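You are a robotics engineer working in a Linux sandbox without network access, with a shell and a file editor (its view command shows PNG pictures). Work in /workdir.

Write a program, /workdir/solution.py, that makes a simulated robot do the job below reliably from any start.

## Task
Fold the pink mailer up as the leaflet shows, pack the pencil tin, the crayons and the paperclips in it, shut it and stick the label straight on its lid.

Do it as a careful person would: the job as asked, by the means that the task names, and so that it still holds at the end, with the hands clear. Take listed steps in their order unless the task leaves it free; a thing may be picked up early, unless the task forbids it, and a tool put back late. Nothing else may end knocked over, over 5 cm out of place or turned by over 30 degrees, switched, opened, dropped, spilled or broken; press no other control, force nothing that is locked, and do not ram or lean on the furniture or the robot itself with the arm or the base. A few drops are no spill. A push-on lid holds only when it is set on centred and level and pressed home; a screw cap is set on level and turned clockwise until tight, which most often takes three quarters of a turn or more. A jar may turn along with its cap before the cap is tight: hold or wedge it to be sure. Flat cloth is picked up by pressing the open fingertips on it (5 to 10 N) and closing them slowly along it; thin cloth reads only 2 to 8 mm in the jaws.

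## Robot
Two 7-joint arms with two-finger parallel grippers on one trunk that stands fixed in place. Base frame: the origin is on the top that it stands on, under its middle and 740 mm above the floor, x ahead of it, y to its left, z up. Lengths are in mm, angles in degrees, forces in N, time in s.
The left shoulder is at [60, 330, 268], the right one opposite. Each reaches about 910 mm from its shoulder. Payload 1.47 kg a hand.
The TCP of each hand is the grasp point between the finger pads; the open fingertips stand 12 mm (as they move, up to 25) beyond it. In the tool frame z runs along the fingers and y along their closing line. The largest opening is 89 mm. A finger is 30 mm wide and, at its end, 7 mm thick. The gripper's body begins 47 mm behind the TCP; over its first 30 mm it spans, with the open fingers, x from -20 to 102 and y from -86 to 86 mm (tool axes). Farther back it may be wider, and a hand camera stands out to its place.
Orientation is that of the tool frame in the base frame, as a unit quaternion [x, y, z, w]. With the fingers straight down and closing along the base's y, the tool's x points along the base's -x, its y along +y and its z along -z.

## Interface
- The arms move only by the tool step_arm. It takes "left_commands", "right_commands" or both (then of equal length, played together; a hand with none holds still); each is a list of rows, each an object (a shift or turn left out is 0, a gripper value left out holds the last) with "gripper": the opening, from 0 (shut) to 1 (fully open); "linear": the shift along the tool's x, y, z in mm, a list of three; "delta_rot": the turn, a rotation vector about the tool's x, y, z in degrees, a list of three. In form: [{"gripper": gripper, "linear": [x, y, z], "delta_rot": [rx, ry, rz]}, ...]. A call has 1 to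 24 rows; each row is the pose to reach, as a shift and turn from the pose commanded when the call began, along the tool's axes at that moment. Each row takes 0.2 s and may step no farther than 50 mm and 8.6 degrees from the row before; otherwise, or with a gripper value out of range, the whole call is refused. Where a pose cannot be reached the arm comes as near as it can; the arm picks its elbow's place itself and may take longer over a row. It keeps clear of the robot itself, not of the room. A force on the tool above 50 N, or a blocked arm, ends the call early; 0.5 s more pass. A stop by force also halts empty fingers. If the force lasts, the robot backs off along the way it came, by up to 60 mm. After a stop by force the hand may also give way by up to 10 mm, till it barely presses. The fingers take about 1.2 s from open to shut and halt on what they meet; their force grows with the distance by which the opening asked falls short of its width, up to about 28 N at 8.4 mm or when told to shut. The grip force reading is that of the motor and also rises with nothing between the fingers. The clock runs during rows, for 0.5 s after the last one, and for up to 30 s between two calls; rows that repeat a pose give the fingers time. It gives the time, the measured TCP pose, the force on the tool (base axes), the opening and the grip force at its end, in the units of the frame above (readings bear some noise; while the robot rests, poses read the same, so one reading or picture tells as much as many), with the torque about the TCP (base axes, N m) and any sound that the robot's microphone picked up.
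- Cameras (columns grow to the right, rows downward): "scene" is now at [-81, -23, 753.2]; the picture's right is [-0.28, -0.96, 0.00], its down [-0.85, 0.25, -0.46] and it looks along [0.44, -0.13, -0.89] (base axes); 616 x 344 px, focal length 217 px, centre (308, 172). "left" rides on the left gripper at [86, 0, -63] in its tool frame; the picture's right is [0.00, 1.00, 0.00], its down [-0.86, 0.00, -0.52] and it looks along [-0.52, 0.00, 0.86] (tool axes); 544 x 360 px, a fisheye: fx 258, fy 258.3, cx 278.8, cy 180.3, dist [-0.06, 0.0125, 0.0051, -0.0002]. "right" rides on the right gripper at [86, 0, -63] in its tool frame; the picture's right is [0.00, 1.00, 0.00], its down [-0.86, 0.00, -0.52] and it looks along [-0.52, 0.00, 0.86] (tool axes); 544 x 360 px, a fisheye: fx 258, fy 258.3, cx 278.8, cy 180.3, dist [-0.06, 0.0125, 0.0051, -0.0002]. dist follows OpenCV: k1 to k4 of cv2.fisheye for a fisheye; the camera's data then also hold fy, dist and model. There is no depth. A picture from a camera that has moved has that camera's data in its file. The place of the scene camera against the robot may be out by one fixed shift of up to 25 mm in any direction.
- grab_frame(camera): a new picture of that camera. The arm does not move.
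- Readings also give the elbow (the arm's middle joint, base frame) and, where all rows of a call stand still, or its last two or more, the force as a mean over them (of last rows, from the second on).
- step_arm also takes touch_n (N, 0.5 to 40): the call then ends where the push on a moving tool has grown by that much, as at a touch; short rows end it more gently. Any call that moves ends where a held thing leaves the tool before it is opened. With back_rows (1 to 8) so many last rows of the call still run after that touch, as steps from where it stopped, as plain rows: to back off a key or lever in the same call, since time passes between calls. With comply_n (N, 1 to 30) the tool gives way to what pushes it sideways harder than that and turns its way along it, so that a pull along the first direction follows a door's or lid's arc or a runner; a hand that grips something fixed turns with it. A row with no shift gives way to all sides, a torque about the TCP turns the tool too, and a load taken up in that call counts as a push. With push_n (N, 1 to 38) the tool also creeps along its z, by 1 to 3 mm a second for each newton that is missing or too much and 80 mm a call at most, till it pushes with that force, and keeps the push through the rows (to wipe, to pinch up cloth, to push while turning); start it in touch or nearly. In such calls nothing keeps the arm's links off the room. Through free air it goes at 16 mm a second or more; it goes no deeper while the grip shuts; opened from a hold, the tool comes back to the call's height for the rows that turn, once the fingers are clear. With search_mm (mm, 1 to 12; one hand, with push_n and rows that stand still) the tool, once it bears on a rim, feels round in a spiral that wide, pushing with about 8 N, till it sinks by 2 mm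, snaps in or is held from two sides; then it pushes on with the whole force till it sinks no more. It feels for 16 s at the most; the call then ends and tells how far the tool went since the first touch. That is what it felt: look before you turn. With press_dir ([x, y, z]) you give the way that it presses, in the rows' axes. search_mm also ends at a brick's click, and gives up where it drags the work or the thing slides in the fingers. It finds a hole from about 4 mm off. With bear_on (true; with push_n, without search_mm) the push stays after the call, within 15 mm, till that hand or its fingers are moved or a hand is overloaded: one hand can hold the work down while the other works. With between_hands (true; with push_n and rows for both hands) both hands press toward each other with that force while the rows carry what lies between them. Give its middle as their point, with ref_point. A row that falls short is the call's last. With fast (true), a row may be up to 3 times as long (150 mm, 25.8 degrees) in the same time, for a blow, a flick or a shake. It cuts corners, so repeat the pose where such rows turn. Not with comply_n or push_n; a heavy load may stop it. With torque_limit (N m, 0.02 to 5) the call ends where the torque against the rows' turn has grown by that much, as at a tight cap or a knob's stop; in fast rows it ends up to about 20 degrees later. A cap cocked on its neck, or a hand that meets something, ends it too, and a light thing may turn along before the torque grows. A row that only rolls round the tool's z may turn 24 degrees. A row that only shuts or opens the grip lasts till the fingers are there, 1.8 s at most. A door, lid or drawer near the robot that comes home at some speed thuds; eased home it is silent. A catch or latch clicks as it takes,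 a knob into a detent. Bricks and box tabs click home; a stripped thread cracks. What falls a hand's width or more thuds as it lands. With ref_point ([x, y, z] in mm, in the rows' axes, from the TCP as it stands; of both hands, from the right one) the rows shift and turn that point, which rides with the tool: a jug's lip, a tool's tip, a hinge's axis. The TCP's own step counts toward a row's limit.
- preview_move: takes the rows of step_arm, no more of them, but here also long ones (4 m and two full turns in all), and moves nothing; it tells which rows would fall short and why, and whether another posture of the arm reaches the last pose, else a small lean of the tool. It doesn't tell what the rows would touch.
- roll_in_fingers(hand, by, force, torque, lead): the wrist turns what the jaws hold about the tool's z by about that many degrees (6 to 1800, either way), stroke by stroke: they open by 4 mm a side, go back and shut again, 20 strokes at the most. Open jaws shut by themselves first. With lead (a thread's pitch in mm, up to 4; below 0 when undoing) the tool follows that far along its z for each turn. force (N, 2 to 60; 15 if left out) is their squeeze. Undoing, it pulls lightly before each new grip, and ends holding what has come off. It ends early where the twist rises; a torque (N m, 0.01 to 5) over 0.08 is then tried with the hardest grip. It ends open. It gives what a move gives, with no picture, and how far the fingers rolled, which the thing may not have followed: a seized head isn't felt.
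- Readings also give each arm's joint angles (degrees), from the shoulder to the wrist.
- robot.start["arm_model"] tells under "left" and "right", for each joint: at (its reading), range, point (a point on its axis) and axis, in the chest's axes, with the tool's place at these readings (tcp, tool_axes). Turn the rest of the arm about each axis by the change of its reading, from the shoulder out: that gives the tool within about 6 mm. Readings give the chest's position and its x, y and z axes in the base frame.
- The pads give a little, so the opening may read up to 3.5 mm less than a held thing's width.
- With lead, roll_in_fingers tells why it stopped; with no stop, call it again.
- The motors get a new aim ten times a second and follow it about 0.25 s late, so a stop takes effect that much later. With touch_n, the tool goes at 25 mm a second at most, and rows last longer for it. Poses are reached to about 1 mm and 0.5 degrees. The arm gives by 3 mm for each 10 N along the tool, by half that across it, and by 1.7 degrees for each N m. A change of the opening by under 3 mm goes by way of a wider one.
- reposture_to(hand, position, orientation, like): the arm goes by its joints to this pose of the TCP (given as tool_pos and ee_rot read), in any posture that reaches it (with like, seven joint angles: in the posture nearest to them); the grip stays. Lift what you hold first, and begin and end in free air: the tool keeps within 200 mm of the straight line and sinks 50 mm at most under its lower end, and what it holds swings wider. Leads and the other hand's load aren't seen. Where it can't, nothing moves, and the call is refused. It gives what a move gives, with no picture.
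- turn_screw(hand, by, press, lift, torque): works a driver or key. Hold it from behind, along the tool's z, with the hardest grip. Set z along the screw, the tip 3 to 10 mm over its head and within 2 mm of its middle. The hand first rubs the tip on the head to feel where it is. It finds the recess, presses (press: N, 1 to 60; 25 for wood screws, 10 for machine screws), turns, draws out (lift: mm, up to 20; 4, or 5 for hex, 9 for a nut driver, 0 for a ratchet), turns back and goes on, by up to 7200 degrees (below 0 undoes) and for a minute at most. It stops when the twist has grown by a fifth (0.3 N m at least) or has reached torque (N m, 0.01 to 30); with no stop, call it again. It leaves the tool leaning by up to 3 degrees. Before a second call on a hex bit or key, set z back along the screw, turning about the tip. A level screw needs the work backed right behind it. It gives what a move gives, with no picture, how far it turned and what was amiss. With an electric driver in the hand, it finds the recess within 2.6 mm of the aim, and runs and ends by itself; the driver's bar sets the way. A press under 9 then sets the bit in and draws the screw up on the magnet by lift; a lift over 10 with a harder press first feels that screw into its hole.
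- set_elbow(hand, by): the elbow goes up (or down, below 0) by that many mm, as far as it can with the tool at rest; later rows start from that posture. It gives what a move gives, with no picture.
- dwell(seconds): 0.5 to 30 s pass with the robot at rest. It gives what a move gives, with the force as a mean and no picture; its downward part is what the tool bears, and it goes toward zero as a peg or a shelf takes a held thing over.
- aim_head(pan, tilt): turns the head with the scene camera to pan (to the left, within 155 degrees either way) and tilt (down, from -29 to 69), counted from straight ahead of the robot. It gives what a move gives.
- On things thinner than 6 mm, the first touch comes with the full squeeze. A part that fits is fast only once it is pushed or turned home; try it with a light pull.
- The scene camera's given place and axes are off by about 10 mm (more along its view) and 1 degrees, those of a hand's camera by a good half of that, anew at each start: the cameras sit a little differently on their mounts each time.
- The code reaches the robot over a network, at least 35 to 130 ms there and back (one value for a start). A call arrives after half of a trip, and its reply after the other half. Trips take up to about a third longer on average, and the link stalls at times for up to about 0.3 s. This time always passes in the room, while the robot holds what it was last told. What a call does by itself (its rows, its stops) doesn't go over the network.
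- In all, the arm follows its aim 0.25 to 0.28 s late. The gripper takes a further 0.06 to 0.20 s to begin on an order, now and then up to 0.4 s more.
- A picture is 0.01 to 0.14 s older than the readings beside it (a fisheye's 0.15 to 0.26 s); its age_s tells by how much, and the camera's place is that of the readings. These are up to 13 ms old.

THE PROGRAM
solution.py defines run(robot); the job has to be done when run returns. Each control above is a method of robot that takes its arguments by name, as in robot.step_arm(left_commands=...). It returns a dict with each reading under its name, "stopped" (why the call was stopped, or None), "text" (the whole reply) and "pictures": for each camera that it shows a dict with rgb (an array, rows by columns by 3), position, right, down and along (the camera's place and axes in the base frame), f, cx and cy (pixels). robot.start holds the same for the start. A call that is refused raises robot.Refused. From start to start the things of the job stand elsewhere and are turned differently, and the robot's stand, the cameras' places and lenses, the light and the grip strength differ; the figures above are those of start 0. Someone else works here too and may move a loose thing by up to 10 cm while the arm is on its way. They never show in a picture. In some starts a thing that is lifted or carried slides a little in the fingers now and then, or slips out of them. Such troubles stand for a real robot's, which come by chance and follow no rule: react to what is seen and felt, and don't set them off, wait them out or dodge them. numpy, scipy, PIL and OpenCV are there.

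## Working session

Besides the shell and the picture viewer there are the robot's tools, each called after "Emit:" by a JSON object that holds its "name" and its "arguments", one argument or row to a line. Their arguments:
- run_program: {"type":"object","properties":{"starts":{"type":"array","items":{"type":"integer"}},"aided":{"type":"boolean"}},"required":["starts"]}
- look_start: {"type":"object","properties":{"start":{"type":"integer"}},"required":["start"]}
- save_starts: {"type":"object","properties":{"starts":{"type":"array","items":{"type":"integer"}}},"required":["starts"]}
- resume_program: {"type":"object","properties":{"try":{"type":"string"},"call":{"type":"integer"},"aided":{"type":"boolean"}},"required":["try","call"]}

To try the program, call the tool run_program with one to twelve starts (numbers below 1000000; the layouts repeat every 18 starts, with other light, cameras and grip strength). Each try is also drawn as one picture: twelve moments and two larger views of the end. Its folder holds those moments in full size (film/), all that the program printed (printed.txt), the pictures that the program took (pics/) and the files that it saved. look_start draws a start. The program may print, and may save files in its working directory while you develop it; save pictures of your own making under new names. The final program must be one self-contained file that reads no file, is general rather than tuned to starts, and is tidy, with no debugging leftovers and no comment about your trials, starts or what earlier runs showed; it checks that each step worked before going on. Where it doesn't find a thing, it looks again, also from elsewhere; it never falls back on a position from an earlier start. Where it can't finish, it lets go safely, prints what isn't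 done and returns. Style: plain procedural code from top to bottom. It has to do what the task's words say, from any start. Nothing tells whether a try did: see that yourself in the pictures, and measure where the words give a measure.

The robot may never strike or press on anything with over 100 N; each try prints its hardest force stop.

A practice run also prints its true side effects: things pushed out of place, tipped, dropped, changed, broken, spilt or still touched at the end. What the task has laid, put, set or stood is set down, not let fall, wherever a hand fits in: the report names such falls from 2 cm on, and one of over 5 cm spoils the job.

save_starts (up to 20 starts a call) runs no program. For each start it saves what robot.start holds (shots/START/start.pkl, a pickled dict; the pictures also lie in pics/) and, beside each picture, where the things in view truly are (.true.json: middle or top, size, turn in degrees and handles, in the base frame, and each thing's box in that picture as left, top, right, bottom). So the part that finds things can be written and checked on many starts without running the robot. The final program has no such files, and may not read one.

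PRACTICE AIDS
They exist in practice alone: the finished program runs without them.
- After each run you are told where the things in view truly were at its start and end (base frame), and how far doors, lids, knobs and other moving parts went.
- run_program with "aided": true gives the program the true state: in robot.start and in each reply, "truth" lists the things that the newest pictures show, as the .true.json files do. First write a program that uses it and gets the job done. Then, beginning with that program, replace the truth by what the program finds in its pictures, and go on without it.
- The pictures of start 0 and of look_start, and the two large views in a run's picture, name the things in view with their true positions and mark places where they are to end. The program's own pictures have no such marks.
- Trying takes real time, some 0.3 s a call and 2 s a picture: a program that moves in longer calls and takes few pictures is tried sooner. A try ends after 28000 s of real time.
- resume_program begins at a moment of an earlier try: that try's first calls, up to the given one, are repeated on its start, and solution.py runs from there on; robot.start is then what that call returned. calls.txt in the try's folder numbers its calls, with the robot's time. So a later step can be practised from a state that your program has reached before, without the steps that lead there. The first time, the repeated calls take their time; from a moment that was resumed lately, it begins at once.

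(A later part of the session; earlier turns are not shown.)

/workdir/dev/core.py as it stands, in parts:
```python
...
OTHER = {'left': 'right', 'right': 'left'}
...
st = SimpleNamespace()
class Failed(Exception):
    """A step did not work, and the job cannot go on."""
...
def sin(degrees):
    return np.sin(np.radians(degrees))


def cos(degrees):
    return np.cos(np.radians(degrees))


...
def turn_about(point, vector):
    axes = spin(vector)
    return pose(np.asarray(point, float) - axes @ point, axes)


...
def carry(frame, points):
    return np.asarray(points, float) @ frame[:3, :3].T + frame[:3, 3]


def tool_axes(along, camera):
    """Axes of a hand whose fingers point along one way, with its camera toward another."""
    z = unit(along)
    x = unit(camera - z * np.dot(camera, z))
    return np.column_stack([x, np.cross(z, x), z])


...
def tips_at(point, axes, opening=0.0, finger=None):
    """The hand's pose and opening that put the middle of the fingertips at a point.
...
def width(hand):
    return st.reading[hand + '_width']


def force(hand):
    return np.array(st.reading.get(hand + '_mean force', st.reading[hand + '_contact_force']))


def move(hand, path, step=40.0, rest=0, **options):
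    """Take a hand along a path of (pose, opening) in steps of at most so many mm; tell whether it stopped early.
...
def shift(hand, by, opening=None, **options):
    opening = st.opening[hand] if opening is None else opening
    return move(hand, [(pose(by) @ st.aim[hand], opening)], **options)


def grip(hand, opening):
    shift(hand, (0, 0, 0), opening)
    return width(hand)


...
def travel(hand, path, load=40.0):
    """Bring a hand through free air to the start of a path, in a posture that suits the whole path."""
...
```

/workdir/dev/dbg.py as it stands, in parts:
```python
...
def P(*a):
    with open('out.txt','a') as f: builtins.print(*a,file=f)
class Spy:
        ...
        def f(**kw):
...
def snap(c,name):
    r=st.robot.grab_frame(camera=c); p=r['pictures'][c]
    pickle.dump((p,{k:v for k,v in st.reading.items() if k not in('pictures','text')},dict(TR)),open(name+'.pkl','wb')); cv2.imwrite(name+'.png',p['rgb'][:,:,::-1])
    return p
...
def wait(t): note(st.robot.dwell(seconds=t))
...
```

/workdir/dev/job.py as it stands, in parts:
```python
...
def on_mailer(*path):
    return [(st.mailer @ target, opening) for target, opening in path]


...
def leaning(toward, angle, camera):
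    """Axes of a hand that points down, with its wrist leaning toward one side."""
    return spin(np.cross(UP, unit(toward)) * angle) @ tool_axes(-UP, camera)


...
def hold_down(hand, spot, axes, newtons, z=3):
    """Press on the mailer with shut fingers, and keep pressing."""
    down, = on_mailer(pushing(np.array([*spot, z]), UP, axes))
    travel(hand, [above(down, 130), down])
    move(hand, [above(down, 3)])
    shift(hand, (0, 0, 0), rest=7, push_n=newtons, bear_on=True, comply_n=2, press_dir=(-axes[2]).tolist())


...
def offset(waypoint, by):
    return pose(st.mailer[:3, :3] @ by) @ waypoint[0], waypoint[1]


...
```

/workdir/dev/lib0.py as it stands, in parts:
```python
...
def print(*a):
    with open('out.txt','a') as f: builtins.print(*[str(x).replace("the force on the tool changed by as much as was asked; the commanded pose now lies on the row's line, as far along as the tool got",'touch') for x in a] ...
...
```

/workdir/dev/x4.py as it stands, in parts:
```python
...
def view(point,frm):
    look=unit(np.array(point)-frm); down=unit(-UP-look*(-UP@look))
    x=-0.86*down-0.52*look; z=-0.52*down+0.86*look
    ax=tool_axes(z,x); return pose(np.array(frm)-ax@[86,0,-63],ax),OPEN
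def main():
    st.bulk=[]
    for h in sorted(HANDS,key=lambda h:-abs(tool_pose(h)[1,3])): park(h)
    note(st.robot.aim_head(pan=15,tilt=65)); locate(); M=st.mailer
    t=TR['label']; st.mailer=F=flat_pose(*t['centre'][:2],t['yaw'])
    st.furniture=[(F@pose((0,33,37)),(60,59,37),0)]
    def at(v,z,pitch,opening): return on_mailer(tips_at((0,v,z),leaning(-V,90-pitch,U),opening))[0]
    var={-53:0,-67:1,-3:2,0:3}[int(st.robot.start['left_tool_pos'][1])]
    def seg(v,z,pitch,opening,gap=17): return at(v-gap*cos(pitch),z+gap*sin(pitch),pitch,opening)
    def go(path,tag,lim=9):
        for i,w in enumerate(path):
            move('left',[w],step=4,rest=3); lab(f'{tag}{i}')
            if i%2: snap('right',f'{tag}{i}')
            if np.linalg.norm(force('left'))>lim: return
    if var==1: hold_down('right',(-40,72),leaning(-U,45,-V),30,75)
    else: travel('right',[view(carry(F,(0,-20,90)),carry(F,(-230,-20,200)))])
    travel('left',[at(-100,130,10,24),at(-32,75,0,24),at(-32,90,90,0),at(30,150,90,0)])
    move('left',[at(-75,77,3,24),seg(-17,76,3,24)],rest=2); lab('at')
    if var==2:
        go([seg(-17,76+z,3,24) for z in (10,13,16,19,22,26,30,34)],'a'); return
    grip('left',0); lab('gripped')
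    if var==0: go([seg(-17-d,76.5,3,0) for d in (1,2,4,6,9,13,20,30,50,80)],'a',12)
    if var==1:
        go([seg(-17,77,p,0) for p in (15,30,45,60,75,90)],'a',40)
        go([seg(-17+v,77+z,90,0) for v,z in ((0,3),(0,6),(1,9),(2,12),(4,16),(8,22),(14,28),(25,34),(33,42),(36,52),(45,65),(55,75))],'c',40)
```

View /workdir/pics/a.png

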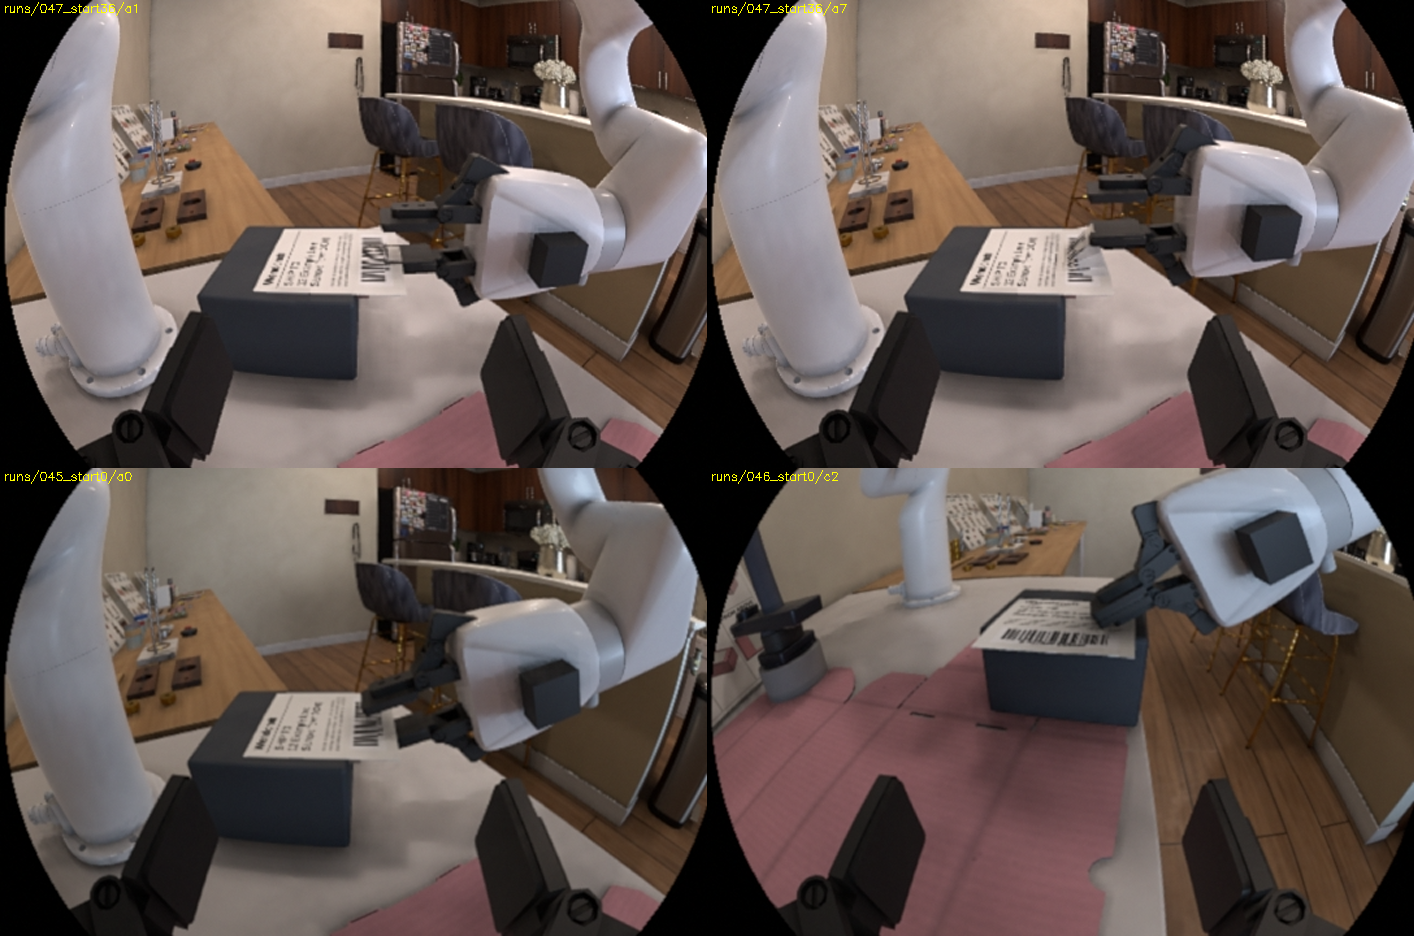

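```bash
cd /workdir && python - <<'E'
s=open('dev/x4.py').read()
i=s.index("    var={-53")
s=s[:i]+'''    var={-53:0,-67:1,-3:2,0:3}[int(st.robot.start['left_tool_pos'][1])]
    H=np.array([0,-17.,76.5])
    def seg(pitch,opening=0):
        if var<2: return at(H[1]-17*cos(pitch),H[2]+17*sin(pitch),pitch,opening)
        return on_mailer((turn_about(H,-U*pitch)@tips_at(H+(8,-25,0),tool_axes(U,-V),0)[0],opening))[0]
    hand='left' if var<2 else 'right'; eye=OTHER[hand]
    def Fm(): return st.mailer[:3,:3].T@force(hand)
    def say(tag):
        t=TR['label']; P(f"#{st.robot.n} {tag}",carry(np.linalg.inv(st.mailer),t['centre']).round(0),t['tilt'],t['foot_top_z'],'F',Fm().round(1),'H',H.round(1),'w',width(hand))
    if var==1: hold_down('right',(-45,66),leaning(-U-0.9*V,50,-V),30,75)
    elif var==0: travel('right',[view(carry(F,(0,-20,90)),carry(F,(-230,-20,200)))])
    if var<2:
        travel('left',[at(-100,130,10,24),at(-32,75,0,24),at(-32,90,90,0),at(30,150,90,0)])
        move('left',[at(-75,77,3,24),seg(3,24)],rest=2)
    else:
        travel(hand,[offset(seg(0,24),(-90,0,40)),seg(0),seg(60),seg(120),seg(150)])
        move(hand,[offset(seg(0,24),(-80,0,0)),seg(0,24)],rest=2)
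    say('at'); grip(hand,0); say('gripped')
    def turn(angles):
        for p in angles:
            move(hand,[seg(p)],step=6,rest=3); f=Fm(); H[1:]+=np.where(abs(f[1:])>1,f[1:],0)/3; say(f'turn{p}')
    def pull(p,lim,way=None):
        way=p if way is None else way
        for d in (1,1,1,2,2,3,4,5,6,8):
            H[:]+=d*np.array([0,-cos(way),sin(way)]); move(hand,[seg(p)],step=3,rest=5); say(f'pull{p}')
            if np.linalg.norm(Fm())>lim: break
        wait(8); say('waited'); snap(eye,f'p{p}')
    turn((15,30,45,60,75,90)); H0=H.copy()
    if var==3: turn((105,120,135,150)); pull(150,9); return
    pull(90,6 if var!=1 else 35)
    if var==2 and np.linalg.norm(Fm())>3:
        H[:]=H0; turn((90,105,120)); pull(120,9)
'''
open('dev/x4.py','w').write(s)
E
./b core job dbg x4; cat dev/fake.py | head -60
```

```text
18:07:26
import sys,pickle,numpy as np,os
sys.path.insert(0,'/workdir'); os.makedirs('/tmp/fk',exist_ok=True); os.chdir('/tmp/fk')
import solution as S, json, glob
from scipy.spatial.transform import Rotation
def truth(s):
    T={}
    for f in glob.glob(f'/workdir/shots/{s}/pics/*.true.json'):
        for t in json.load(open(f))['things']: T[t['name']]=t
    return list(T.values())
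class Fake:
    class Refused(Exception): pass
    def __init__(s,n):
        s.start=pickle.load(open(f'/workdir/shots/{n}/start.pkl','rb')); s.start['truth']=truth(n); s.r={k:v for k,v in s.start.items() if k not in('pictures','arm_model')}
    def put(s,h,T,q):
        d=T[:3,3]-s.r[h+'_tool_pos']
        if np.linalg.norm(d)>.01: s.r[h+'_contact_force']=(-12*d/np.linalg.norm(d)).tolist()
        q,miss=S.inverse(h,T,np.array([q]),10)
        s.r=dict(s.r); s.r[h+'_tool_pos']=T[:3,3].tolist(); s.r[h+'_ee_rot']=Rotation.from_matrix(T[:3,:3]).as_quat().tolist(); s.r[h+'_joint angles']=q[0].round(1).tolist()
    def reposture_to(s,hand,position,orientation,like):
        s.put(hand,S.pose(position,Rotation.from_quat(orientation).as_matrix()),like); s.r['time']+=2; return s.r
    def step_arm(s,**kw):
        s.r['heard']='click'*('push_n' in kw)
        for h in S.HANDS:
            if h+'_commands' in kw:
                T0=S.pose(s.r[h+'_tool_pos'],Rotation.from_quat(s.r[h+'_ee_rot']).as_matrix())
                for c in kw[h+'_commands']:
                    s.put(h,T0@S.pose(c['linear'],S.spin(c['delta_rot'])),s.r[h+'_joint angles']); s.r[h+'_width']=max(3,c['gripper']*89); s.r['time']+=.2
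        return s.r
    def dwell(s,**k): return s.r
    def aim_head(s,**k): return s.r
    def grab_frame(s,camera): return {'pictures':{camera:s.start['pictures'][camera]}}
_rp=S.rate_postures
def rp(hand,path):
    q,m=_rp(hand,path); print(sys._getframe(2).f_code.co_name,hand,np.round(path[0][0][:3,3]),np.round(q[0]),'margin',round(m[0])); return q,m
_lo=S.locate; S.locate=lambda: hasattr(S.st,'mailer') or _lo()
S.rate_postures=rp; S.D=lambda t:None
if __name__=='__main__':
    for n in sys.argv[1:]:
        open('out.txt','w'); S.run(Fake(int(n))); print(''.join(l for l in open('out.txt') if 'EXTRA' not in l))
```

Emit:
{"name": "run_program", "arguments": {
  "starts": [0,18,36,54],
  "aided": true
}}

```text
start 0: the program ran to its end; ended at 46 s after 22 calls; force stops 0; side effects: order label is still touched; picture: runs/048_start0/film.png
truly, at the start (base frame, mm): pink mailer middle [274.0, -97.0, 2.0], turned 91.0 degrees; pencil tin middle [30.0, -553.0, 8.0], turned -59.0 degrees; pink mailer inside top [270.0, -97.0, 3.0], turned 91.0 degrees; crayons middle [338.0, -481.0, 9.0], turned -88.0 degrees; paperclips middle [189.0, -430.0, 8.0], turned 61.0 degrees; label middle [266.0, 286.0, 75.0], turned 62.0 degrees; pink mailer front wall middle [376.0, -94.0, 2.0], turned to 0.0 degrees (shut 90.0, open 0.0); pink mailer right front ear middle [371.0, 39.0, 2.0], turned to -0.0 degrees (shut 90.0, open 0.0); pink mailer right outer wall middle [271.0, 49.0, 2.0], turned to -0.0 degrees (shut 90.0, open 0.0); pink mailer left front ear middle [378.0, -228.0, 2.0], turned to -0.0 degrees (shut 90.0, open 0.0); pink mailer right wall top middle [270.0, 90.0, 2.0], turned to 0.0 degrees (shut 90.0, open 0.0); pink mailer right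 inner wall middle [269.0, 130.0, 2.0], turned to 0.0 degrees (shut 90.0, open 0.0); pink mailer left outer wall middle [278.0, -243.0, 2.0], turned to -0.0 degrees (shut 90.0, open 0.0); pink mailer back wall middle [173.0, -100.0, 2.0], turned to -0.0 degrees (shut 90.0, open 0.0); pink mailer right back ear middle [171.0, 34.0, 2.0], turned to 0.0 degrees (shut 90.0, open 0.0); pink mailer left wall top middle [279.0, -284.0, 2.0], turned to 0.0 degrees (shut 90.0, open 0.0)
truly, at the end (base frame, mm): pink mailer middle [274.0, -97.0, 2.0], turned 91.0 degrees; pencil tin middle [30.0, -553.0, 8.0], turned -59.0 degrees; pink mailer inside top [270.0, -97.0, 3.0], turned 91.0 degrees; crayons middle [338.0, -481.0, 9.0], turned -88.0 degrees; paperclips middle [189.0, -430.0, 8.0], turned 61.0 degrees; label middle [266.0, 286.0, 92.0], turned 62.0 degrees; label feeder middle [237.0, 301.0, 38.0], turned 62.0 degrees; pink mailer right inner wall middle [269.0, 130.0, 2.0], turned to 0.0 degrees (shut 90.0, open 0.0); pink mailer right wall top middle [270.0, 90.0, 2.0], turned to 0.0 degrees (shut 90.0, open 0.0); pink mailer right outer wall middle [271.0, 49.0, 2.0], turned to -0.0 degrees (shut 90.0, open 0.0); pink mailer right back ear middle [171.0, 34.0, 2.0], turned to 0.0 degrees (shut 90.0, open 0.0); pink mailer right lid wing middle [70.0, 23.0, 2.0], turned to 0.0 degrees (shut 90.0, open 0.0); pink mailer right front ear middle [371.0, 39.0, 2.0], turned to -0.0 degrees (shut 90.0, open 0.0); pink mailer back wall middle [173.0, -100.0, 2.0], turned to -0.0 degrees (shut 90.0, open 0.0); pink mailer lid middle [73.0, -102.0, 2.0], turned to -0.0 degrees (shut 90.0, open 0.0); pink mailer front wall middle [376.0, -94.0, 2.0], turned to 0.0 degrees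 (shut 90.0, open 0.0)
truly, parts that move: pink mailer front wall turns from 90 (shut) to 0 (open) degrees: 0 at the start, 0 to 0 on the way, 0 at the end; pink mailer right front ear turns from 90 (shut) to 0 (open) degrees: -0 at the start, -0 to -0 on the way, -0 at the end; pink mailer right outer wall turns from 90 (shut) to 0 (open) degrees: -0 at the start, -0 to -0 on the way, -0 at the end; pink mailer left front ear turns from 90 (shut) to 0 (open) degrees: -0 at the start, -0 to -0 on the way, -0 at the end; pink mailer right wall top turns from 90 (shut) to 0 (open) degrees: 0 at the start, 0 to 0 on the way, 0 at the end; pink mailer right inner wall turns from 90 (shut) to 0 (open) degrees: 0 at the start, 0 to 0 on the way, 0 at the end; pink mailer left outer wall turns from 90 (shut) to 0 (open) degrees: -0 at the start, -0 to -0 on the way, -0 at the end; pink mailer back wall turns from 90 (shut) to 0 (open) degrees: -0 at the start, -0 to -0 on the way, -0 at the end

start 18: the program ran to its end; ended at 63 s after 31 calls; force stops 0; side effects: order label feed is still touched; order label is still touched; order label feed does not stay where it was left; picture: runs/048_start18/film.png
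truly, at the start (base frame, mm): pink mailer middle [274.0, -97.0, 2.0], turned 91.0 degrees; pencil tin middle [30.0, -553.0, 8.0], turned -59.0 degrees; pink mailer inside top [270.0, -97.0, 3.0], turned 91.0 degrees; crayons middle [338.0, -481.0, 9.0], turned -88.0 degrees; paperclips middle [188.0, -430.0, 8.0], turned 61.0 degrees; label middle [266.0, 286.0, 75.0], turned 62.0 degrees; pink mailer front wall middle [376.0, -94.0, 2.0], turned to 0.0 degrees (shut 90.0, open 0.0); pink mailer right front ear middle [371.0, 39.0, 2.0], turned to -0.0 degrees (shut 90.0, open 0.0); pink mailer left front ear middle [378.0, -228.0, 2.0], turned to -0.0 degrees (shut 90.0, open 0.0); pink mailer right outer wall middle [271.0, 49.0, 2.0], turned to -0.0 degrees (shut 90.0, open 0.0); pink mailer right wall top middle [270.0, 90.0, 2.0], turned to 0.0 degrees (shut 90.0, open 0.0); pink mailer left outer wall middle [278.0, -243.0, 2.0], turned to -0.0 degrees (shut 90.0, open 0.0); pink mailer right inner wall middle [269.0, 130.0, 2.0], turned to 0.0 degrees (shut 90.0, open 0.0); pink mailer left wall top middle [279.0, -284.0, 2.0], turned to 0.0 degrees (shut 90.0, open 0.0); pink mailer back wall middle [173.0, -100.0, 2.0], turned to -0.0 degrees (shut 90.0, open 0.0); pink mailer right back ear middle [171.0, 34.0, 2.0], turned to 0.0 degrees (shut 90.0, open 0.0)
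truly, at the end (base frame, mm): pink mailer middle [274.0, -97.0, 2.0], turned 91.0 degrees; pink mailer inside top [270.0, -97.0, 3.0], turned 91.0 degrees; crayons middle [338.0, -481.0, 9.0], turned -88.0 degrees; paperclips middle [188.0, -430.0, 8.0], turned 61.0 degrees; label middle [260.0, 289.0, 99.0], turned 62.0 degrees; label feeder middle [234.0, 303.0, 43.0], turned 62.0 degrees; pink mailer right inner wall middle [269.0, 130.0, 2.0], turned to 0.0 degrees (shut 90.0, open 0.0); pink mailer right wall top middle [270.0, 90.0, 2.0], turned to 0.0 degrees (shut 90.0, open 0.0); pink mailer right back ear middle [171.0, 34.0, 2.0], turned to 0.0 degrees (shut 90.0, open 0.0); pink mailer right outer wall middle [271.0, 49.0, 2.0], turned to -0.0 degrees (shut 90.0, open 0.0); pink mailer right lid wing middle [70.0, 23.0, 2.0], turned to 0.0 degrees (shut 90.0, open 0.0); pink mailer right front ear middle [371.0, 39.0, 2.0], turned to -0.0 degrees (shut 90.0, open 0.0); pink mailer back wall middle [173.0, -100.0, 2.0], turned to -0.0 degrees (shut 90.0, open 0.0); long spacer middle [-42.0, 575.0, 60.0], turned 90.0 degrees; pink mailer lid middle [73.0, -102.0, 2.0], turned to -0.0 degrees (shut 90.0, open 0.0); pink mailer front wall middle [376.0, -94.0, 2.0], turned to 0.0 degrees (shut 90.0, open 0.0)
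truly, parts that move: pink mailer front wall turns from 90 (shut) to 0 (open) degrees: 0 at the start, 0 to 0 on the way, 0 at the end; pink mailer right front ear turns from 90 (shut) to 0 (open) degrees: -0 at the start, -0 to -0 on the way, -0 at the end; pink mailer left front ear turns from 90 (shut) to 0 (open) degrees: -0 at the start, -0 to -0 on the way, -0 at the end; pink mailer right outer wall turns from 90 (shut) to 0 (open) degrees: -0 at the start, -0 to -0 on the way, -0 at the end; pink mailer right wall top turns from 90 (shut) to 0 (open) degrees: 0 at the start, 0 to 0 on the way, 0 at the end; pink mailer left outer wall turns from 90 (shut) to 0 (open) degrees: -0 at the start, -0 to -0 on the way, -0 at the end; pink mailer right inner wall turns from 90 (shut) to 0 (open) degrees: 0 at the start, 0 to 0 on the way, 0 at the end; pink mailer left wall top turns from 90 (shut) to 0 (open) degrees: 0 at the start, 0 to 0 on the way, 0 at the end

start 36: the program ran to its end; ended at 12 s after 6 calls; force stops 0; side effects: none; picture: runs/048_start36/film.png
truly, at the start (base frame, mm): pink mailer middle [274.0, -97.0, 2.0], turned 91.0 degrees; pencil tin middle [30.0, -553.0, 8.0], turned -59.0 degrees; pink mailer inside top [270.0, -97.0, 3.0], turned 91.0 degrees; crayons middle [338.0, -481.0, 9.0], turned -88.0 degrees; paperclips middle [189.0, -430.0, 8.0], turned 61.0 degrees; label middle [266.0, 286.0, 75.0], turned 62.0 degrees; pink mailer right front ear middle [371.0, 39.0, 2.0], turned to -0.0 degrees (shut 90.0, open 0.0); pink mailer front wall middle [376.0, -94.0, 2.0], turned to 0.0 degrees (shut 90.0, open 0.0); pink mailer right outer wall middle [271.0, 49.0, 2.0], turned to -0.0 degrees (shut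 90.0, open 0.0); pink mailer right wall top middle [270.0, 90.0, 2.0], turned to 0.0 degrees (shut 90.0, open 0.0); pink mailer right inner wall middle [269.0, 130.0, 2.0], turned to 0.0 degrees (shut 90.0, open 0.0); pink mailer left front ear middle [378.0, -228.0, 2.0], turned to -0.0 degrees (shut 90.0, open 0.0); pink mailer right back ear middle [171.0, 34.0, 2.0], turned to 0.0 degrees (shut 90.0, open 0.0); pink mailer left outer wall middle [278.0, -243.0, 2.0], turned to -0.0 degrees (shut 90.0, open 0.0); pink mailer back wall middle [173.0, -100.0, 2.0], turned to -0.0 degrees (shut 90.0, open 0.0); pink mailer left wall top middle [279.0, -284.0, 2.0], turned to 0.0 degrees (shut 90.0, open 0.0)
truly, at the end (base frame, mm): pink mailer middle [274.0, -97.0, 2.0], turned 91.0 degrees; pencil tin middle [30.0, -553.0, 8.0], turned -59.0 degrees; pink mailer inside top [270.0, -97.0, 3.0], turned 91.0 degrees; crayons middle [338.0, -481.0, 9.0], turned -88.0 degrees; paperclips middle [189.0, -430.0, 8.0], turned 61.0 degrees; label middle [266.0, 286.0, 75.0], turned 62.0 degrees; label feeder middle [237.0, 301.0, 38.0], turned 62.0 degrees; pink mailer left inner wall middle [280.0, -324.0, 2.0], turned to 0.0 degrees (shut 90.0, open 0.0); pink mailer left front ear middle [378.0, -228.0, 2.0], turned to -0.0 degrees (shut 90.0, open 0.0); pink mailer left wall top middle [279.0, -284.0, 2.0], turned to 0.0 degrees (shut 90.0, open 0.0); pink mailer left outer wall middle [278.0, -243.0, 2.0], turned to -0.0 degrees (shut 90.0, open 0.0); pink mailer left back ear middle [178.0, -233.0, 2.0], turned to 0.0 degrees (shut 90.0, open 0.0); pink mailer right inner wall middle [269.0, 130.0, 2.0], turned to 0.0 degrees (shut 90.0, open 0.0); pink mailer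 front wall middle [376.0, -94.0, 2.0], turned to 0.0 degrees (shut 90.0, open 0.0)
truly, parts that move: pink mailer right front ear turns from 90 (shut) to 0 (open) degrees: -0 at the start, -0 to -0 on the way, -0 at the end; pink mailer front wall turns from 90 (shut) to 0 (open) degrees: 0 at the start, 0 to 0 on the way, 0 at the end; pink mailer right outer wall turns from 90 (shut) to 0 (open) degrees: -0 at the start, -0 to -0 on the way, -0 at the end; pink mailer right wall top turns from 90 (shut) to 0 (open) degrees: 0 at the start, 0 to 0 on the way, 0 at the end; pink mailer right inner wall turns from 90 (shut) to 0 (open) degrees: 0 at the start, 0 to 0 on the way, 0 at the end; pink mailer left front ear turns from 90 (shut) to 0 (open) degrees: -0 at the start, -0 to -0 on the way, -0 at the end; pink mailer right back ear turns from 90 (shut) to 0 (open) degrees: 0 at the start, 0 to 0 on the way, 0 at the end; pink mailer left outer wall turns from 90 (shut) to 0 (open) degrees: -0 at the start, -0 to -0 on the way, -0 at the end

start 54: the program ran to its end; ended at 12 s after 6 calls; force stops 0; side effects: none; picture: runs/048_start54/film.png
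truly, at the start (base frame, mm): pink mailer middle [274.0, -97.0, 2.0], turned 91.0 degrees; pencil tin middle [30.0, -553.0, 8.0], turned -59.0 degrees; pink mailer inside top [270.0, -97.0, 3.0], turned 91.0 degrees; crayons middle [338.0, -481.0, 9.0], turned -88.0 degrees; paperclips middle [189.0, -430.0, 8.0], turned 61.0 degrees; label middle [266.0, 286.0, 75.0], turned 62.0 degrees; pink mailer right front ear middle [371.0, 39.0, 2.0], turned to -0.0 degrees (shut 90.0, open 0.0); pink mailer front wall middle [376.0, -94.0, 2.0], turned to 0.0 degrees (shut 90.0, open 0.0); pink mailer right outer wall middle [271.0, 49.0, 2.0], turned to -0.0 degrees (shut 90.0, open 0.0); pink mailer right wall top middle [270.0, 90.0, 2.0], turned to 0.0 degrees (shut 90.0, open 0.0); pink mailer right inner wall middle [269.0, 130.0, 2.0], turned to 0.0 degrees (shut 90.0, open 0.0); pink mailer left front ear middle [378.0, -228.0, 2.0], turned to -0.0 degrees (shut 90.0, open 0.0); pink mailer right back ear middle [171.0, 34.0, 2.0], turned to 0.0 degrees (shut 90.0, open 0.0); pink mailer left outer wall middle [278.0, -243.0, 2.0], turned to -0.0 degrees (shut 90.0, open 0.0); pink mailer back wall middle [173.0, -100.0, 2.0], turned to -0.0 degrees (shut 90.0, open 0.0)
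truly, at the end (base frame, mm): pink mailer middle [274.0, -97.0, 2.0], turned 91.0 degrees; pencil tin middle [30.0, -553.0, 8.0], turned -59.0 degrees; pink mailer inside top [270.0, -97.0, 3.0], turned 91.0 degrees; crayons middle [338.0, -481.0, 9.0], turned -88.0 degrees; paperclips middle [189.0, -430.0, 8.0], turned 61.0 degrees; label middle [266.0, 286.0, 75.0], turned 62.0 degrees; label feeder middle [237.0, 301.0, 38.0], turned 62.0 degrees; pink mailer left inner wall middle [280.0, -324.0, 2.0], turned to 0.0 degrees (shut 90.0, open 0.0); pink mailer left front ear middle [378.0, -228.0, 2.0], turned to -0.0 degrees (shut 90.0, open 0.0); pink mailer left wall top middle [279.0, -284.0, 2.0], turned to 0.0 degrees (shut 90.0, open 0.0); pink mailer left outer wall middle [278.0, -243.0, 2.0], turned to -0.0 degrees (shut 90.0, open 0.0); pink mailer left back ear middle [178.0, -233.0, 2.0], turned to 0.0 degrees (shut 90.0, open 0.0); pink mailer right inner wall middle [269.0, 130.0, 2.0], turned to 0.0 degrees (shut 90.0, open 0.0); pink mailer front wall middle [376.0, -94.0, 2.0], turned to 0.0 degrees (shut 90.0, open 0.0)
truly, parts that move: pink mailer right front ear turns from 90 (shut) to 0 (open) degrees: -0 at the start, -0 to -0 on the way, -0 at the end; pink mailer front wall turns from 90 (shut) to 0 (open) degrees: 0 at the start, 0 to 0 on the way, 0 at the end; pink mailer right outer wall turns from 90 (shut) to 0 (open) degrees: -0 at the start, -0 to -0 on the way, -0 at the end; pink mailer right wall top turns from 90 (shut) to 0 (open) degrees: 0 at the start, 0 to 0 on the way, 0 at the end; pink mailer right inner wall turns from 90 (shut) to 0 (open) degrees: 0 at the start, 0 to 0 on the way, 0 at the end; pink mailer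 left front ear turns from 90 (shut) to 0 (open) degrees: -0 at the start, -0 to -0 on the way, -0 at the end; pink mailer right back ear turns from 90 (shut) to 0 (open) degrees: 0 at the start, 0 to 0 on the way, 0 at the end; pink mailer left outer wall turns from 90 (shut) to 0 (open) degrees: -0 at the start, -0 to -0 on the way, -0 at the end
```

```bash
cd /workdir && for d in runs/048*; do echo $d; cut -c1-130 $d/out.txt; done
```

```text
runs/048_start0
#11 at [ 0. -0. 75.] 0 [74.0, 76.0] F [ 0.   0.7 -0.2] H [  0.  -17.   76.5] w 24.2
#12 gripped [ 0. -0. 76.] 0 [74.0, 78.0] F [-0.2  0.4  0.1] H [  0.  -17.   76.5] w 0.3
#13 turn15 [ 0. -0. 80.] 0 [74.0, 85.0] F [ 0.3 -2.9 -2.8] H [  0.  -18.   75.6] w 0.3
#14 turn30 [ 0. -0. 83.] 0 [74.0, 92.0] F [-0.6 -1.3  3.8] H [  0.  -18.4  76.9] w 0.3
#15 turn45 [ 0. -0. 87.] 0 [74.0, 99.0] F [-0.5  1.1  0. ] H [  0.  -18.1  76.9] w 0.3
#16 turn60 [ 0. -0. 89.] 0 [74.0, 105.0] F [-2.5  2.3  1.2] H [  0.  -17.3  77.2] w 0.3
#17 turn75 [ 0. -0. 91.] 0 [74.0, 108.0] F [-0.2  1.7 -0.4] H [  0.  -16.7  77.2] w 0.3
#18 turn90 [ 0. -0. 92.] 0 [74.0, 109.0] F [-0.2  1.4  0.2] H [  0.  -16.2  77.2] w 0.3
#19 pull90 [ 0. -0. 92.] 0 [74.0, 109.0] F [-0.8 -1.6 -2.9] H [  0.  -16.2  78.2] w 0.3
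#20 pull90 [ 0. -0. 92.] 0 [74.0, 109.0] F [-2.6 -3.8 -5.5] H [  0.  -16.2  79.2] w 0.3
#21 waited [ 0. -0. 92.] 0 [74.0, 109.0] F [-2.3 -3.1 -4.7] H [  0.  -16.2  79.2] w 0.3
end 46.0 real 44 cpu 1
runs/048_start18
#12 at [ 0. -0. 75.] 0 [74.0, 76.0] F [ 0.  -0.1 -0.4] H [  0.  -17.   76.5] w 23.9
#13 gripped [ 0. -0. 76.] 0 [74.0, 78.0] F [0.2 0.  0.1] H [  0.  -17.   76.5] w 0.4
#14 turn15 [ 0. -0. 79.] 0 [74.0, 85.0] F [-1.7 -3.3 -0.4] H [  0.  -18.1  76.5] w 0.4
#15 turn30 [ 0. -0. 83.] 0 [74.0, 92.0] F [-3.9  0.3  1.2] H [  0.  -18.1  76.9] w 0.4
#16 turn45 [ 0. -0. 87.] 0 [74.0, 99.0] F [-2.6  0.8 -1.2] H [  0.  -18.1  76.5] w 0.4
#17 turn60 [ 0. -0. 89.] 0 [74.0, 105.0] F [-6.9  1.4  1.3] H [  0.  -17.6  76.9] w 0.4
#18 turn75 [ 0. -0. 91.] 0 [74.0, 108.0] F [-5.7  2.5  3.2] H [  0.  -16.8  78. ] w 0.4
#19 turn90 [ 0. -0. 92.] 0 [74.0, 109.0] F [-7.5 -0.9 -2.5] H [  0.  -16.8  77.2] w 0.4
#20 pull90 [ 0. -0. 92.] 0 [74.0, 109.0] F [-7.  -0.7 -2.6] H [  0.  -16.8  78.2] w 0.4
#21 pull90 [ 0. -0. 92.] 0 [74.0, 109.0] F [-7.2 -2.2 -4.9] H [  0.  -16.8  79.2] w 0.4
#22 pull90 [ 0. -0. 92.] 0 [74.0, 109.0] F [-4.2 -4.8 -8.9] H [  0.  -16.8  80.2] w 0.4
#23 pull90 [ 0. -0. 92.] 0 [74.0, 109.0] F [ -0.4  -4.8 -11.1] H [  0.  -16.8  82.2] w 0.4
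#24 pull90 [ 0. -0. 92.] 0 [74.0, 109.0] F [  0.2  -6.7 -16. ] H [  0.  -16.8  84.2] w 0.4
#25 pull90 [ 0.  1. 93.] 1 [76.0, 111.0] F [  1.3  -5.7 -17.2] H [  0.  -16.8  87.2] w 0.4
#26 pull90 [-0.  2. 95.] 2 [76.0, 113.0] F [  2.7  -4.1 -19.2] H [  0.  -16.8  91.2] w 0.4
#27 pull90 [ 0.  6. 97.] 4 [78.0, 116.0] F [ -2.1  -2.  -22.3] H [  0.  -16.8  96.2] w 0.4
#28 pull90 [-0.  7. 98.] 5 [78.0, 118.0] F [  0.6   3.1 -27.4] H [  0.  -16.8 102.2] w 0.4
#29 pull90 [ -0.   9. 100.] 6 [79.0, 121.0] F [ -0.2   5.  -30.2] H [  0.  -16.8 110.2] w 0.4
#30 waited [-0.  7. 99.] 5 [79.0, 119.0] F [ -1.    2.8 -27. ] H [  0.  -16.8 110.2] w 0.4
end 62.4 real 69 cpu 1
runs/048_start36
Traceback (most recent call last):
  File "solution.py", line 722, in run
    try: main()
         ~~~~^^
  File "solution.py", line 795, in main
    travel(hand,[offset(seg(0,24),(-90,0,40)),seg(0),seg(60),seg(120),seg(150)])
    ~~~~~~^^^^^^^^^^^^^^^^^^^^^^^^^^^^^^^^^^^^^^^^^^^^^^^^^^^^^^^^^^^^^^^^^^^^^^
  File "solution.py", line 334, in travel
    raise Failed(f'the {hand} hand cannot reach its work')
<run_path>.Failed: the right hand cannot reach its work

end 12.2 real 9 cpu 1
runs/048_start54
Traceback (most recent call last):
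  File "solution.py", line 722, in run
    try: main()
         ~~~~^^
  File "solution.py", line 795, in main
    travel(hand,[offset(seg(0,24),(-90,0,40)),seg(0),seg(60),seg(120),seg(150)])
    ~~~~~~^^^^^^^^^^^^^^^^^^^^^^^^^^^^^^^^^^^^^^^^^^^^^^^^^^^^^^^^^^^^^^^^^^^^^^
  File "solution.py", line 334, in travel
    raise Failed(f'the {hand} hand cannot reach its work')
<run_path>.Failed: the right hand cannot reach its work

end 11.7 real 9 cpu 1
```

```bash
cd /workdir && python - <<'E'
import cv2,numpy as np
ims=[]
for f,box in (('runs/047_start36/a7.png',(130,140,370,300)),('runs/048_start0/p90.png',(130,110,370,270)),('runs/047_start36/a3.png',(130,140,370,300)),('runs/048_start18/p90.png',(32,20,512,340))):
    im=cv2.imread(f)[box[1]:box[3],box[0]:box[2]]; ims.append(cv2.resize(im,(780,520),interpolation=cv2.INTER_CUBIC))
cv2.imwrite('pics/a.png',np.vstack([np.hstack(ims[:2]),np.hstack(ims[2:])]))
import pickle
L=pickle.load(open('runs/048_start18/log.pkl','rb'))
seen=set()
for n,name,kw,r in L[::-1]:
    for t in r.get('truth',[]):
        if 'mailer' not in t['name'] and t['name'] not in seen: seen.add(t['name']); print(n,t)
print(L[-3][3].keys())
E
```

```text
31 {'name': 'pencil tin', 'centre': [30.0, -553.0, 8.0], 'size': [125.0, 50.0, 16.0], 'yaw': -59.0, 'tilt': 0, 'foot_top_z': [0.0, 16.0]}
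31 {'name': 'crayons', 'centre': [338.0, -481.0, 9.0], 'size': [95.0, 48.0, 17.0], 'yaw': -88.0, 'tilt': 0, 'foot_top_z': [0.0, 17.0]}
31 {'name': 'paperclips', 'centre': [188.0, -430.0, 8.0], 'size': [75.0, 48.0, 16.0], 'yaw': 61.0, 'tilt': 0, 'foot_top_z': [0.0, 16.0]}
31 {'name': 'label', 'centre': [260.0, 289.0, 99.0], 'size': [100.0, 100.0, 0.0], 'yaw': 62.0, 'tilt': 5, 'foot_top_z': [79.0, 119.0]}
31 {'name': 'label feeder', 'centre': [234.0, 303.0, 43.0], 'size': [120.0, 118.0, 75.0], 'yaw': 62.0, 'tilt': 5, 'foot_top_z': [0.0, 86.0]}
31 {'name': 'long spacer', 'centre': [-42.0, 575.0, 60.0], 'size': [18.0, 18.0, 100.0], 'yaw': 90.0, 'tilt': 0, 'foot_top_z': [10.0, 110.0]}
dict_keys(['stopped', 'time', 'left_tool_pos', 'left_ee_rot', 'left_contact_force', 'left_mean force', 'left_wrist_torque', 'left_width', 'left_grip_force', 'left_joint angles', 'left_elbow', 'right_tool_pos', 'right_ee_rot', 'right_contact_force', 'right_mean force', 'right_still pressing with', 'right_wrist_torque', 'right_width', 'right_grip_force', 'right_joint angles', 'right_elbow', "left joints allow a turn about the tool's z of", 'chest position', 'chest axes', 'head pan, tilt', 'truth'])
```

View /workdir/pics/a.png

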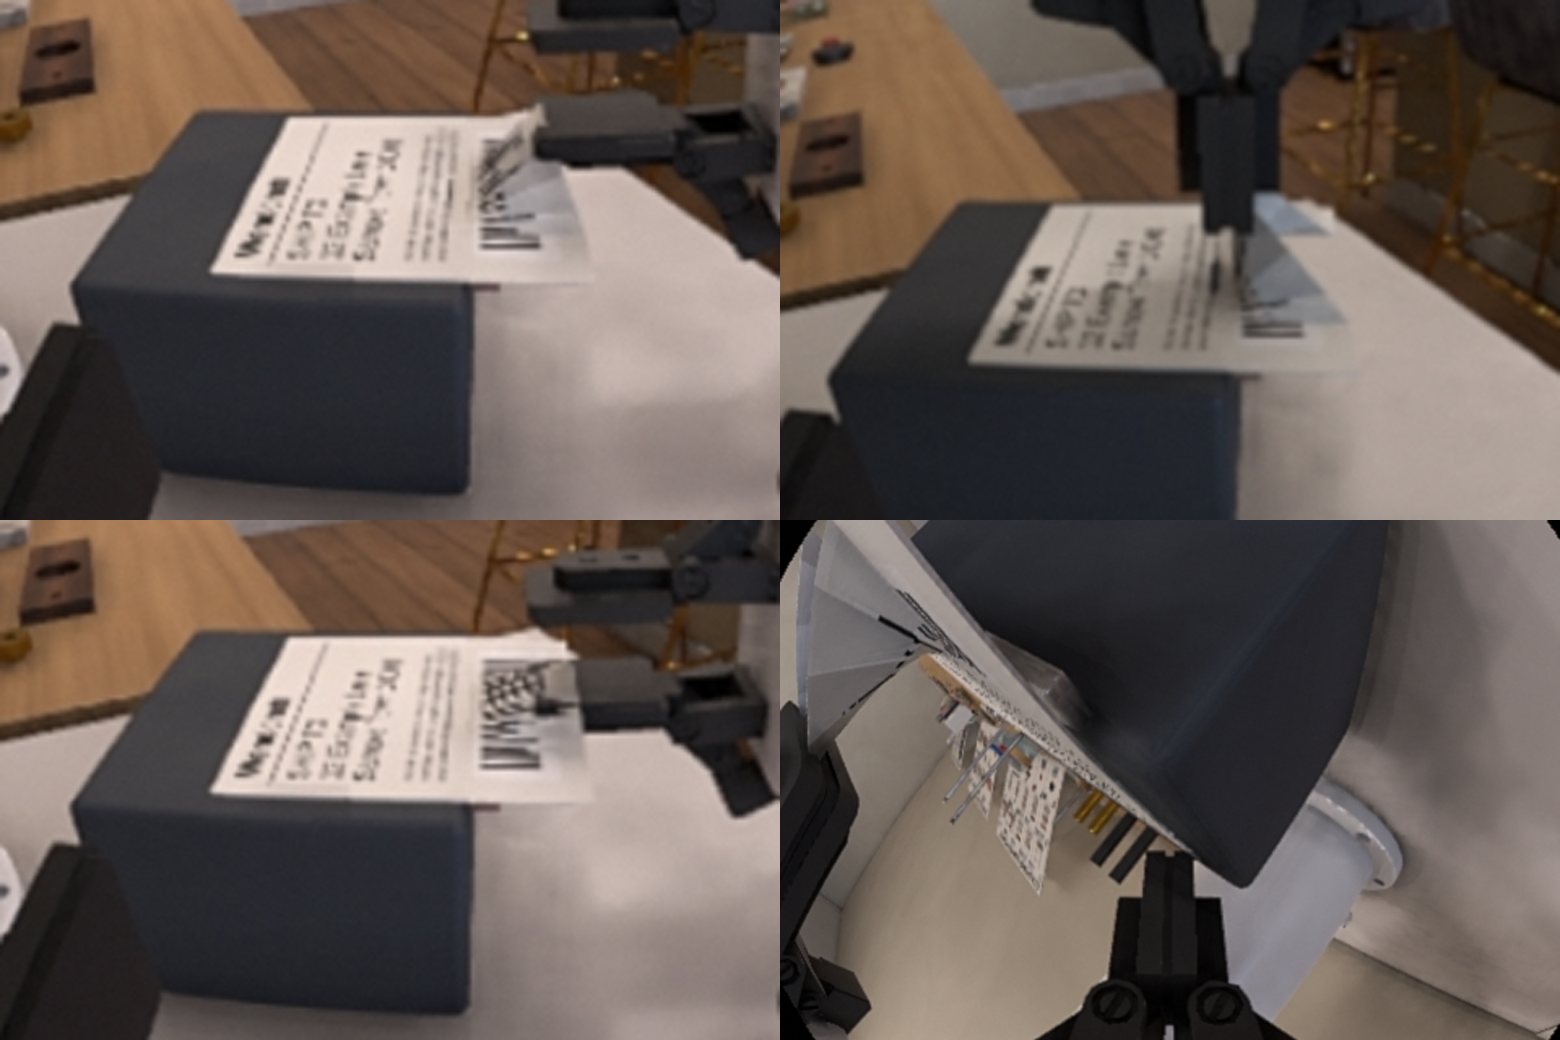

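```bash
cd /workdir && head -8 runs/045_start0/out.txt | cut -c1-140; sed -n '/^def main/,$p' runs/045_start0/solution.py | sed -n 7,16p
```

```text
#12 at ([0.0, -0.0, 75.0], 62.0, 0, [74.0, 76.0], [100.0, 100.0, 0.0], True) F [-0.   0.6 -0.2] w 23.9
#15 gripped ([0.0, -0.0, 80.0], 62.0, 0, [74.0, 85.0], [100.0, 100.0, 0.0], True) F [-0.1  1.1  7.2] w 0.8
#17 up85 ([0.0, -0.0, 82.0], 62.0, 0, [75.0, 89.0], [100.0, 100.0, 0.0], True) F [ -1.7   2.  -11.4] w 0.4
#19 up100 ([1.0, 5.0, 91.0], 62.0, 8, [80.0, 103.0], [100.0, 100.0, 0.0], True) F [ -0.4   4.7 -14.8] w 0.8
#21 up120 ([1.0, 12.0, 104.0], 62.0, 21, [85.0, 122.0], [100.0, 100.0, 0.0], True) F [ -0.4   3.8 -16.2] w 0.8
#23 up145 ([1.0, 14.0, 117.0], 62.0, 41, [84.0, 150.0], [100.0, 100.0, 0.0], True) F [ -0.1   1.3 -18.9] w 5.3
#25 up180 ([6.0, 4.0, 133.0], 59.0, 55, [85.0, 182.0], [100.0, 100.0, 0.0], True) F [  0.    0.1 -21.5] w 3.0
  #26 STOP stopped in row 5 (left hand): the force on the tool passed its limit at 50 N (the readings are from after the stop); the commande
    def at(v,z,pitch,opening): return on_mailer(tips_at((0,v,z),leaning(-V,90-pitch,U),opening))[0]
    travel('right',[view(carry(F,(0,-20,90)),carry(F,(-230,-20,200)))])
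    travel('left',[at(-100,130,20,24),at(-32,75,20,24),at(-32,160,30,0)])
    move('left',[at(-75,75,20,24),at(-32,75,20,24)],rest=2); snap('right','a0'); lab('at')
    grip('left',0); snap('right','a1'); snap('left','b1'); lab('gripped')
    for i,(v,z) in enumerate(((-32,85),(-28,100),(-20,120),(-10,145),(-10,180))):
        move('left',[at(v,z,20,0)],step=5,rest=3); snap('right',f'a{2+i}'); lab(f'up{z}')
    move('left',[at(-80,140,0,0)],rest=4); snap('right','a7'); snap('left','b7'); lab('level')
    st.mailer=M@pose((0,-75,0))
    travel('right',[view(carry(st.mailer,(0,-10,10)),carry(st.mailer,(-230,-20,170)))])
```

```bash
cd /workdir && python - <<'E'
s=open('dev/x4.py').read()
i=s.index("    var={-53")
s=s[:i]+'''    var={-53:0,-67:1,-3:2,0:3}[int(st.robot.start['left_tool_pos'][1])]
    H=np.array([-33. if var==1 else 0,-17.,78.5])
    def seg(pitch,opening=0): return offset(at(H[1]-10*cos(pitch),H[2]+10*sin(pitch),pitch,opening),(H[0],0,0))
    hand='left'; eye='right'
    def Fm(): return st.mailer[:3,:3].T@force(hand)
    def say(tag):
        t=TR['label']; g=TR.get('label feeder'); I=np.linalg.inv(st.mailer)
        P(f"#{st.robot.n} {tag}",carry(I,t['centre']).round(0),t['tilt'],t['foot_top_z'],'F',Fm().round(1),'w',width(hand),'' if g is None else carry(I,g['centre']).round(0))
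    travel('right',[view(carry(F,(0,-20,90)),carry(F,(-230,-20,200)))])
    travel('left',[at(-100,130,10,24),at(-32,75,0,24),at(-32,90,90,0),at(30,150,90,0)])
    move('left',[offset(seg(0,24),(0,-45,0)),seg(0,24)],rest=2)
    say('at'); grip(hand,0); say('gripped')
    def pull(way,lim,steps=(1,1,2,2,3,4,5,6,8)):
        H0=H.copy()
        for d in steps:
            H[:]+=d*np.array([0,-cos(way),sin(way)]); move(hand,[seg(0)],step=3,rest=5); say(f'pull{way}')
            if np.linalg.norm(Fm())>lim: break
        snap(eye,f'p{way}')
        if np.linalg.norm(Fm())<2: raise Failed('free')
        H[:]=H0; move(hand,[seg(0)],step=3,rest=5); say('back')
    pull(90,11)
    if var==1:
        for by in ((0,-30,40),):
            shift(hand,F[:3,:3]@by,step=140,fast=True,rest=3); say('jerk'); snap(eye,'jerk')
    if var==0:
        pull(0,30,(3,6,10)); pull(-90,20,(3,3,4,5)); pull(180,12,(2,3,4))
'''
open('dev/x4.py','w').write(s)
E
./b core job dbg x4
```

```text
18:18:18
```

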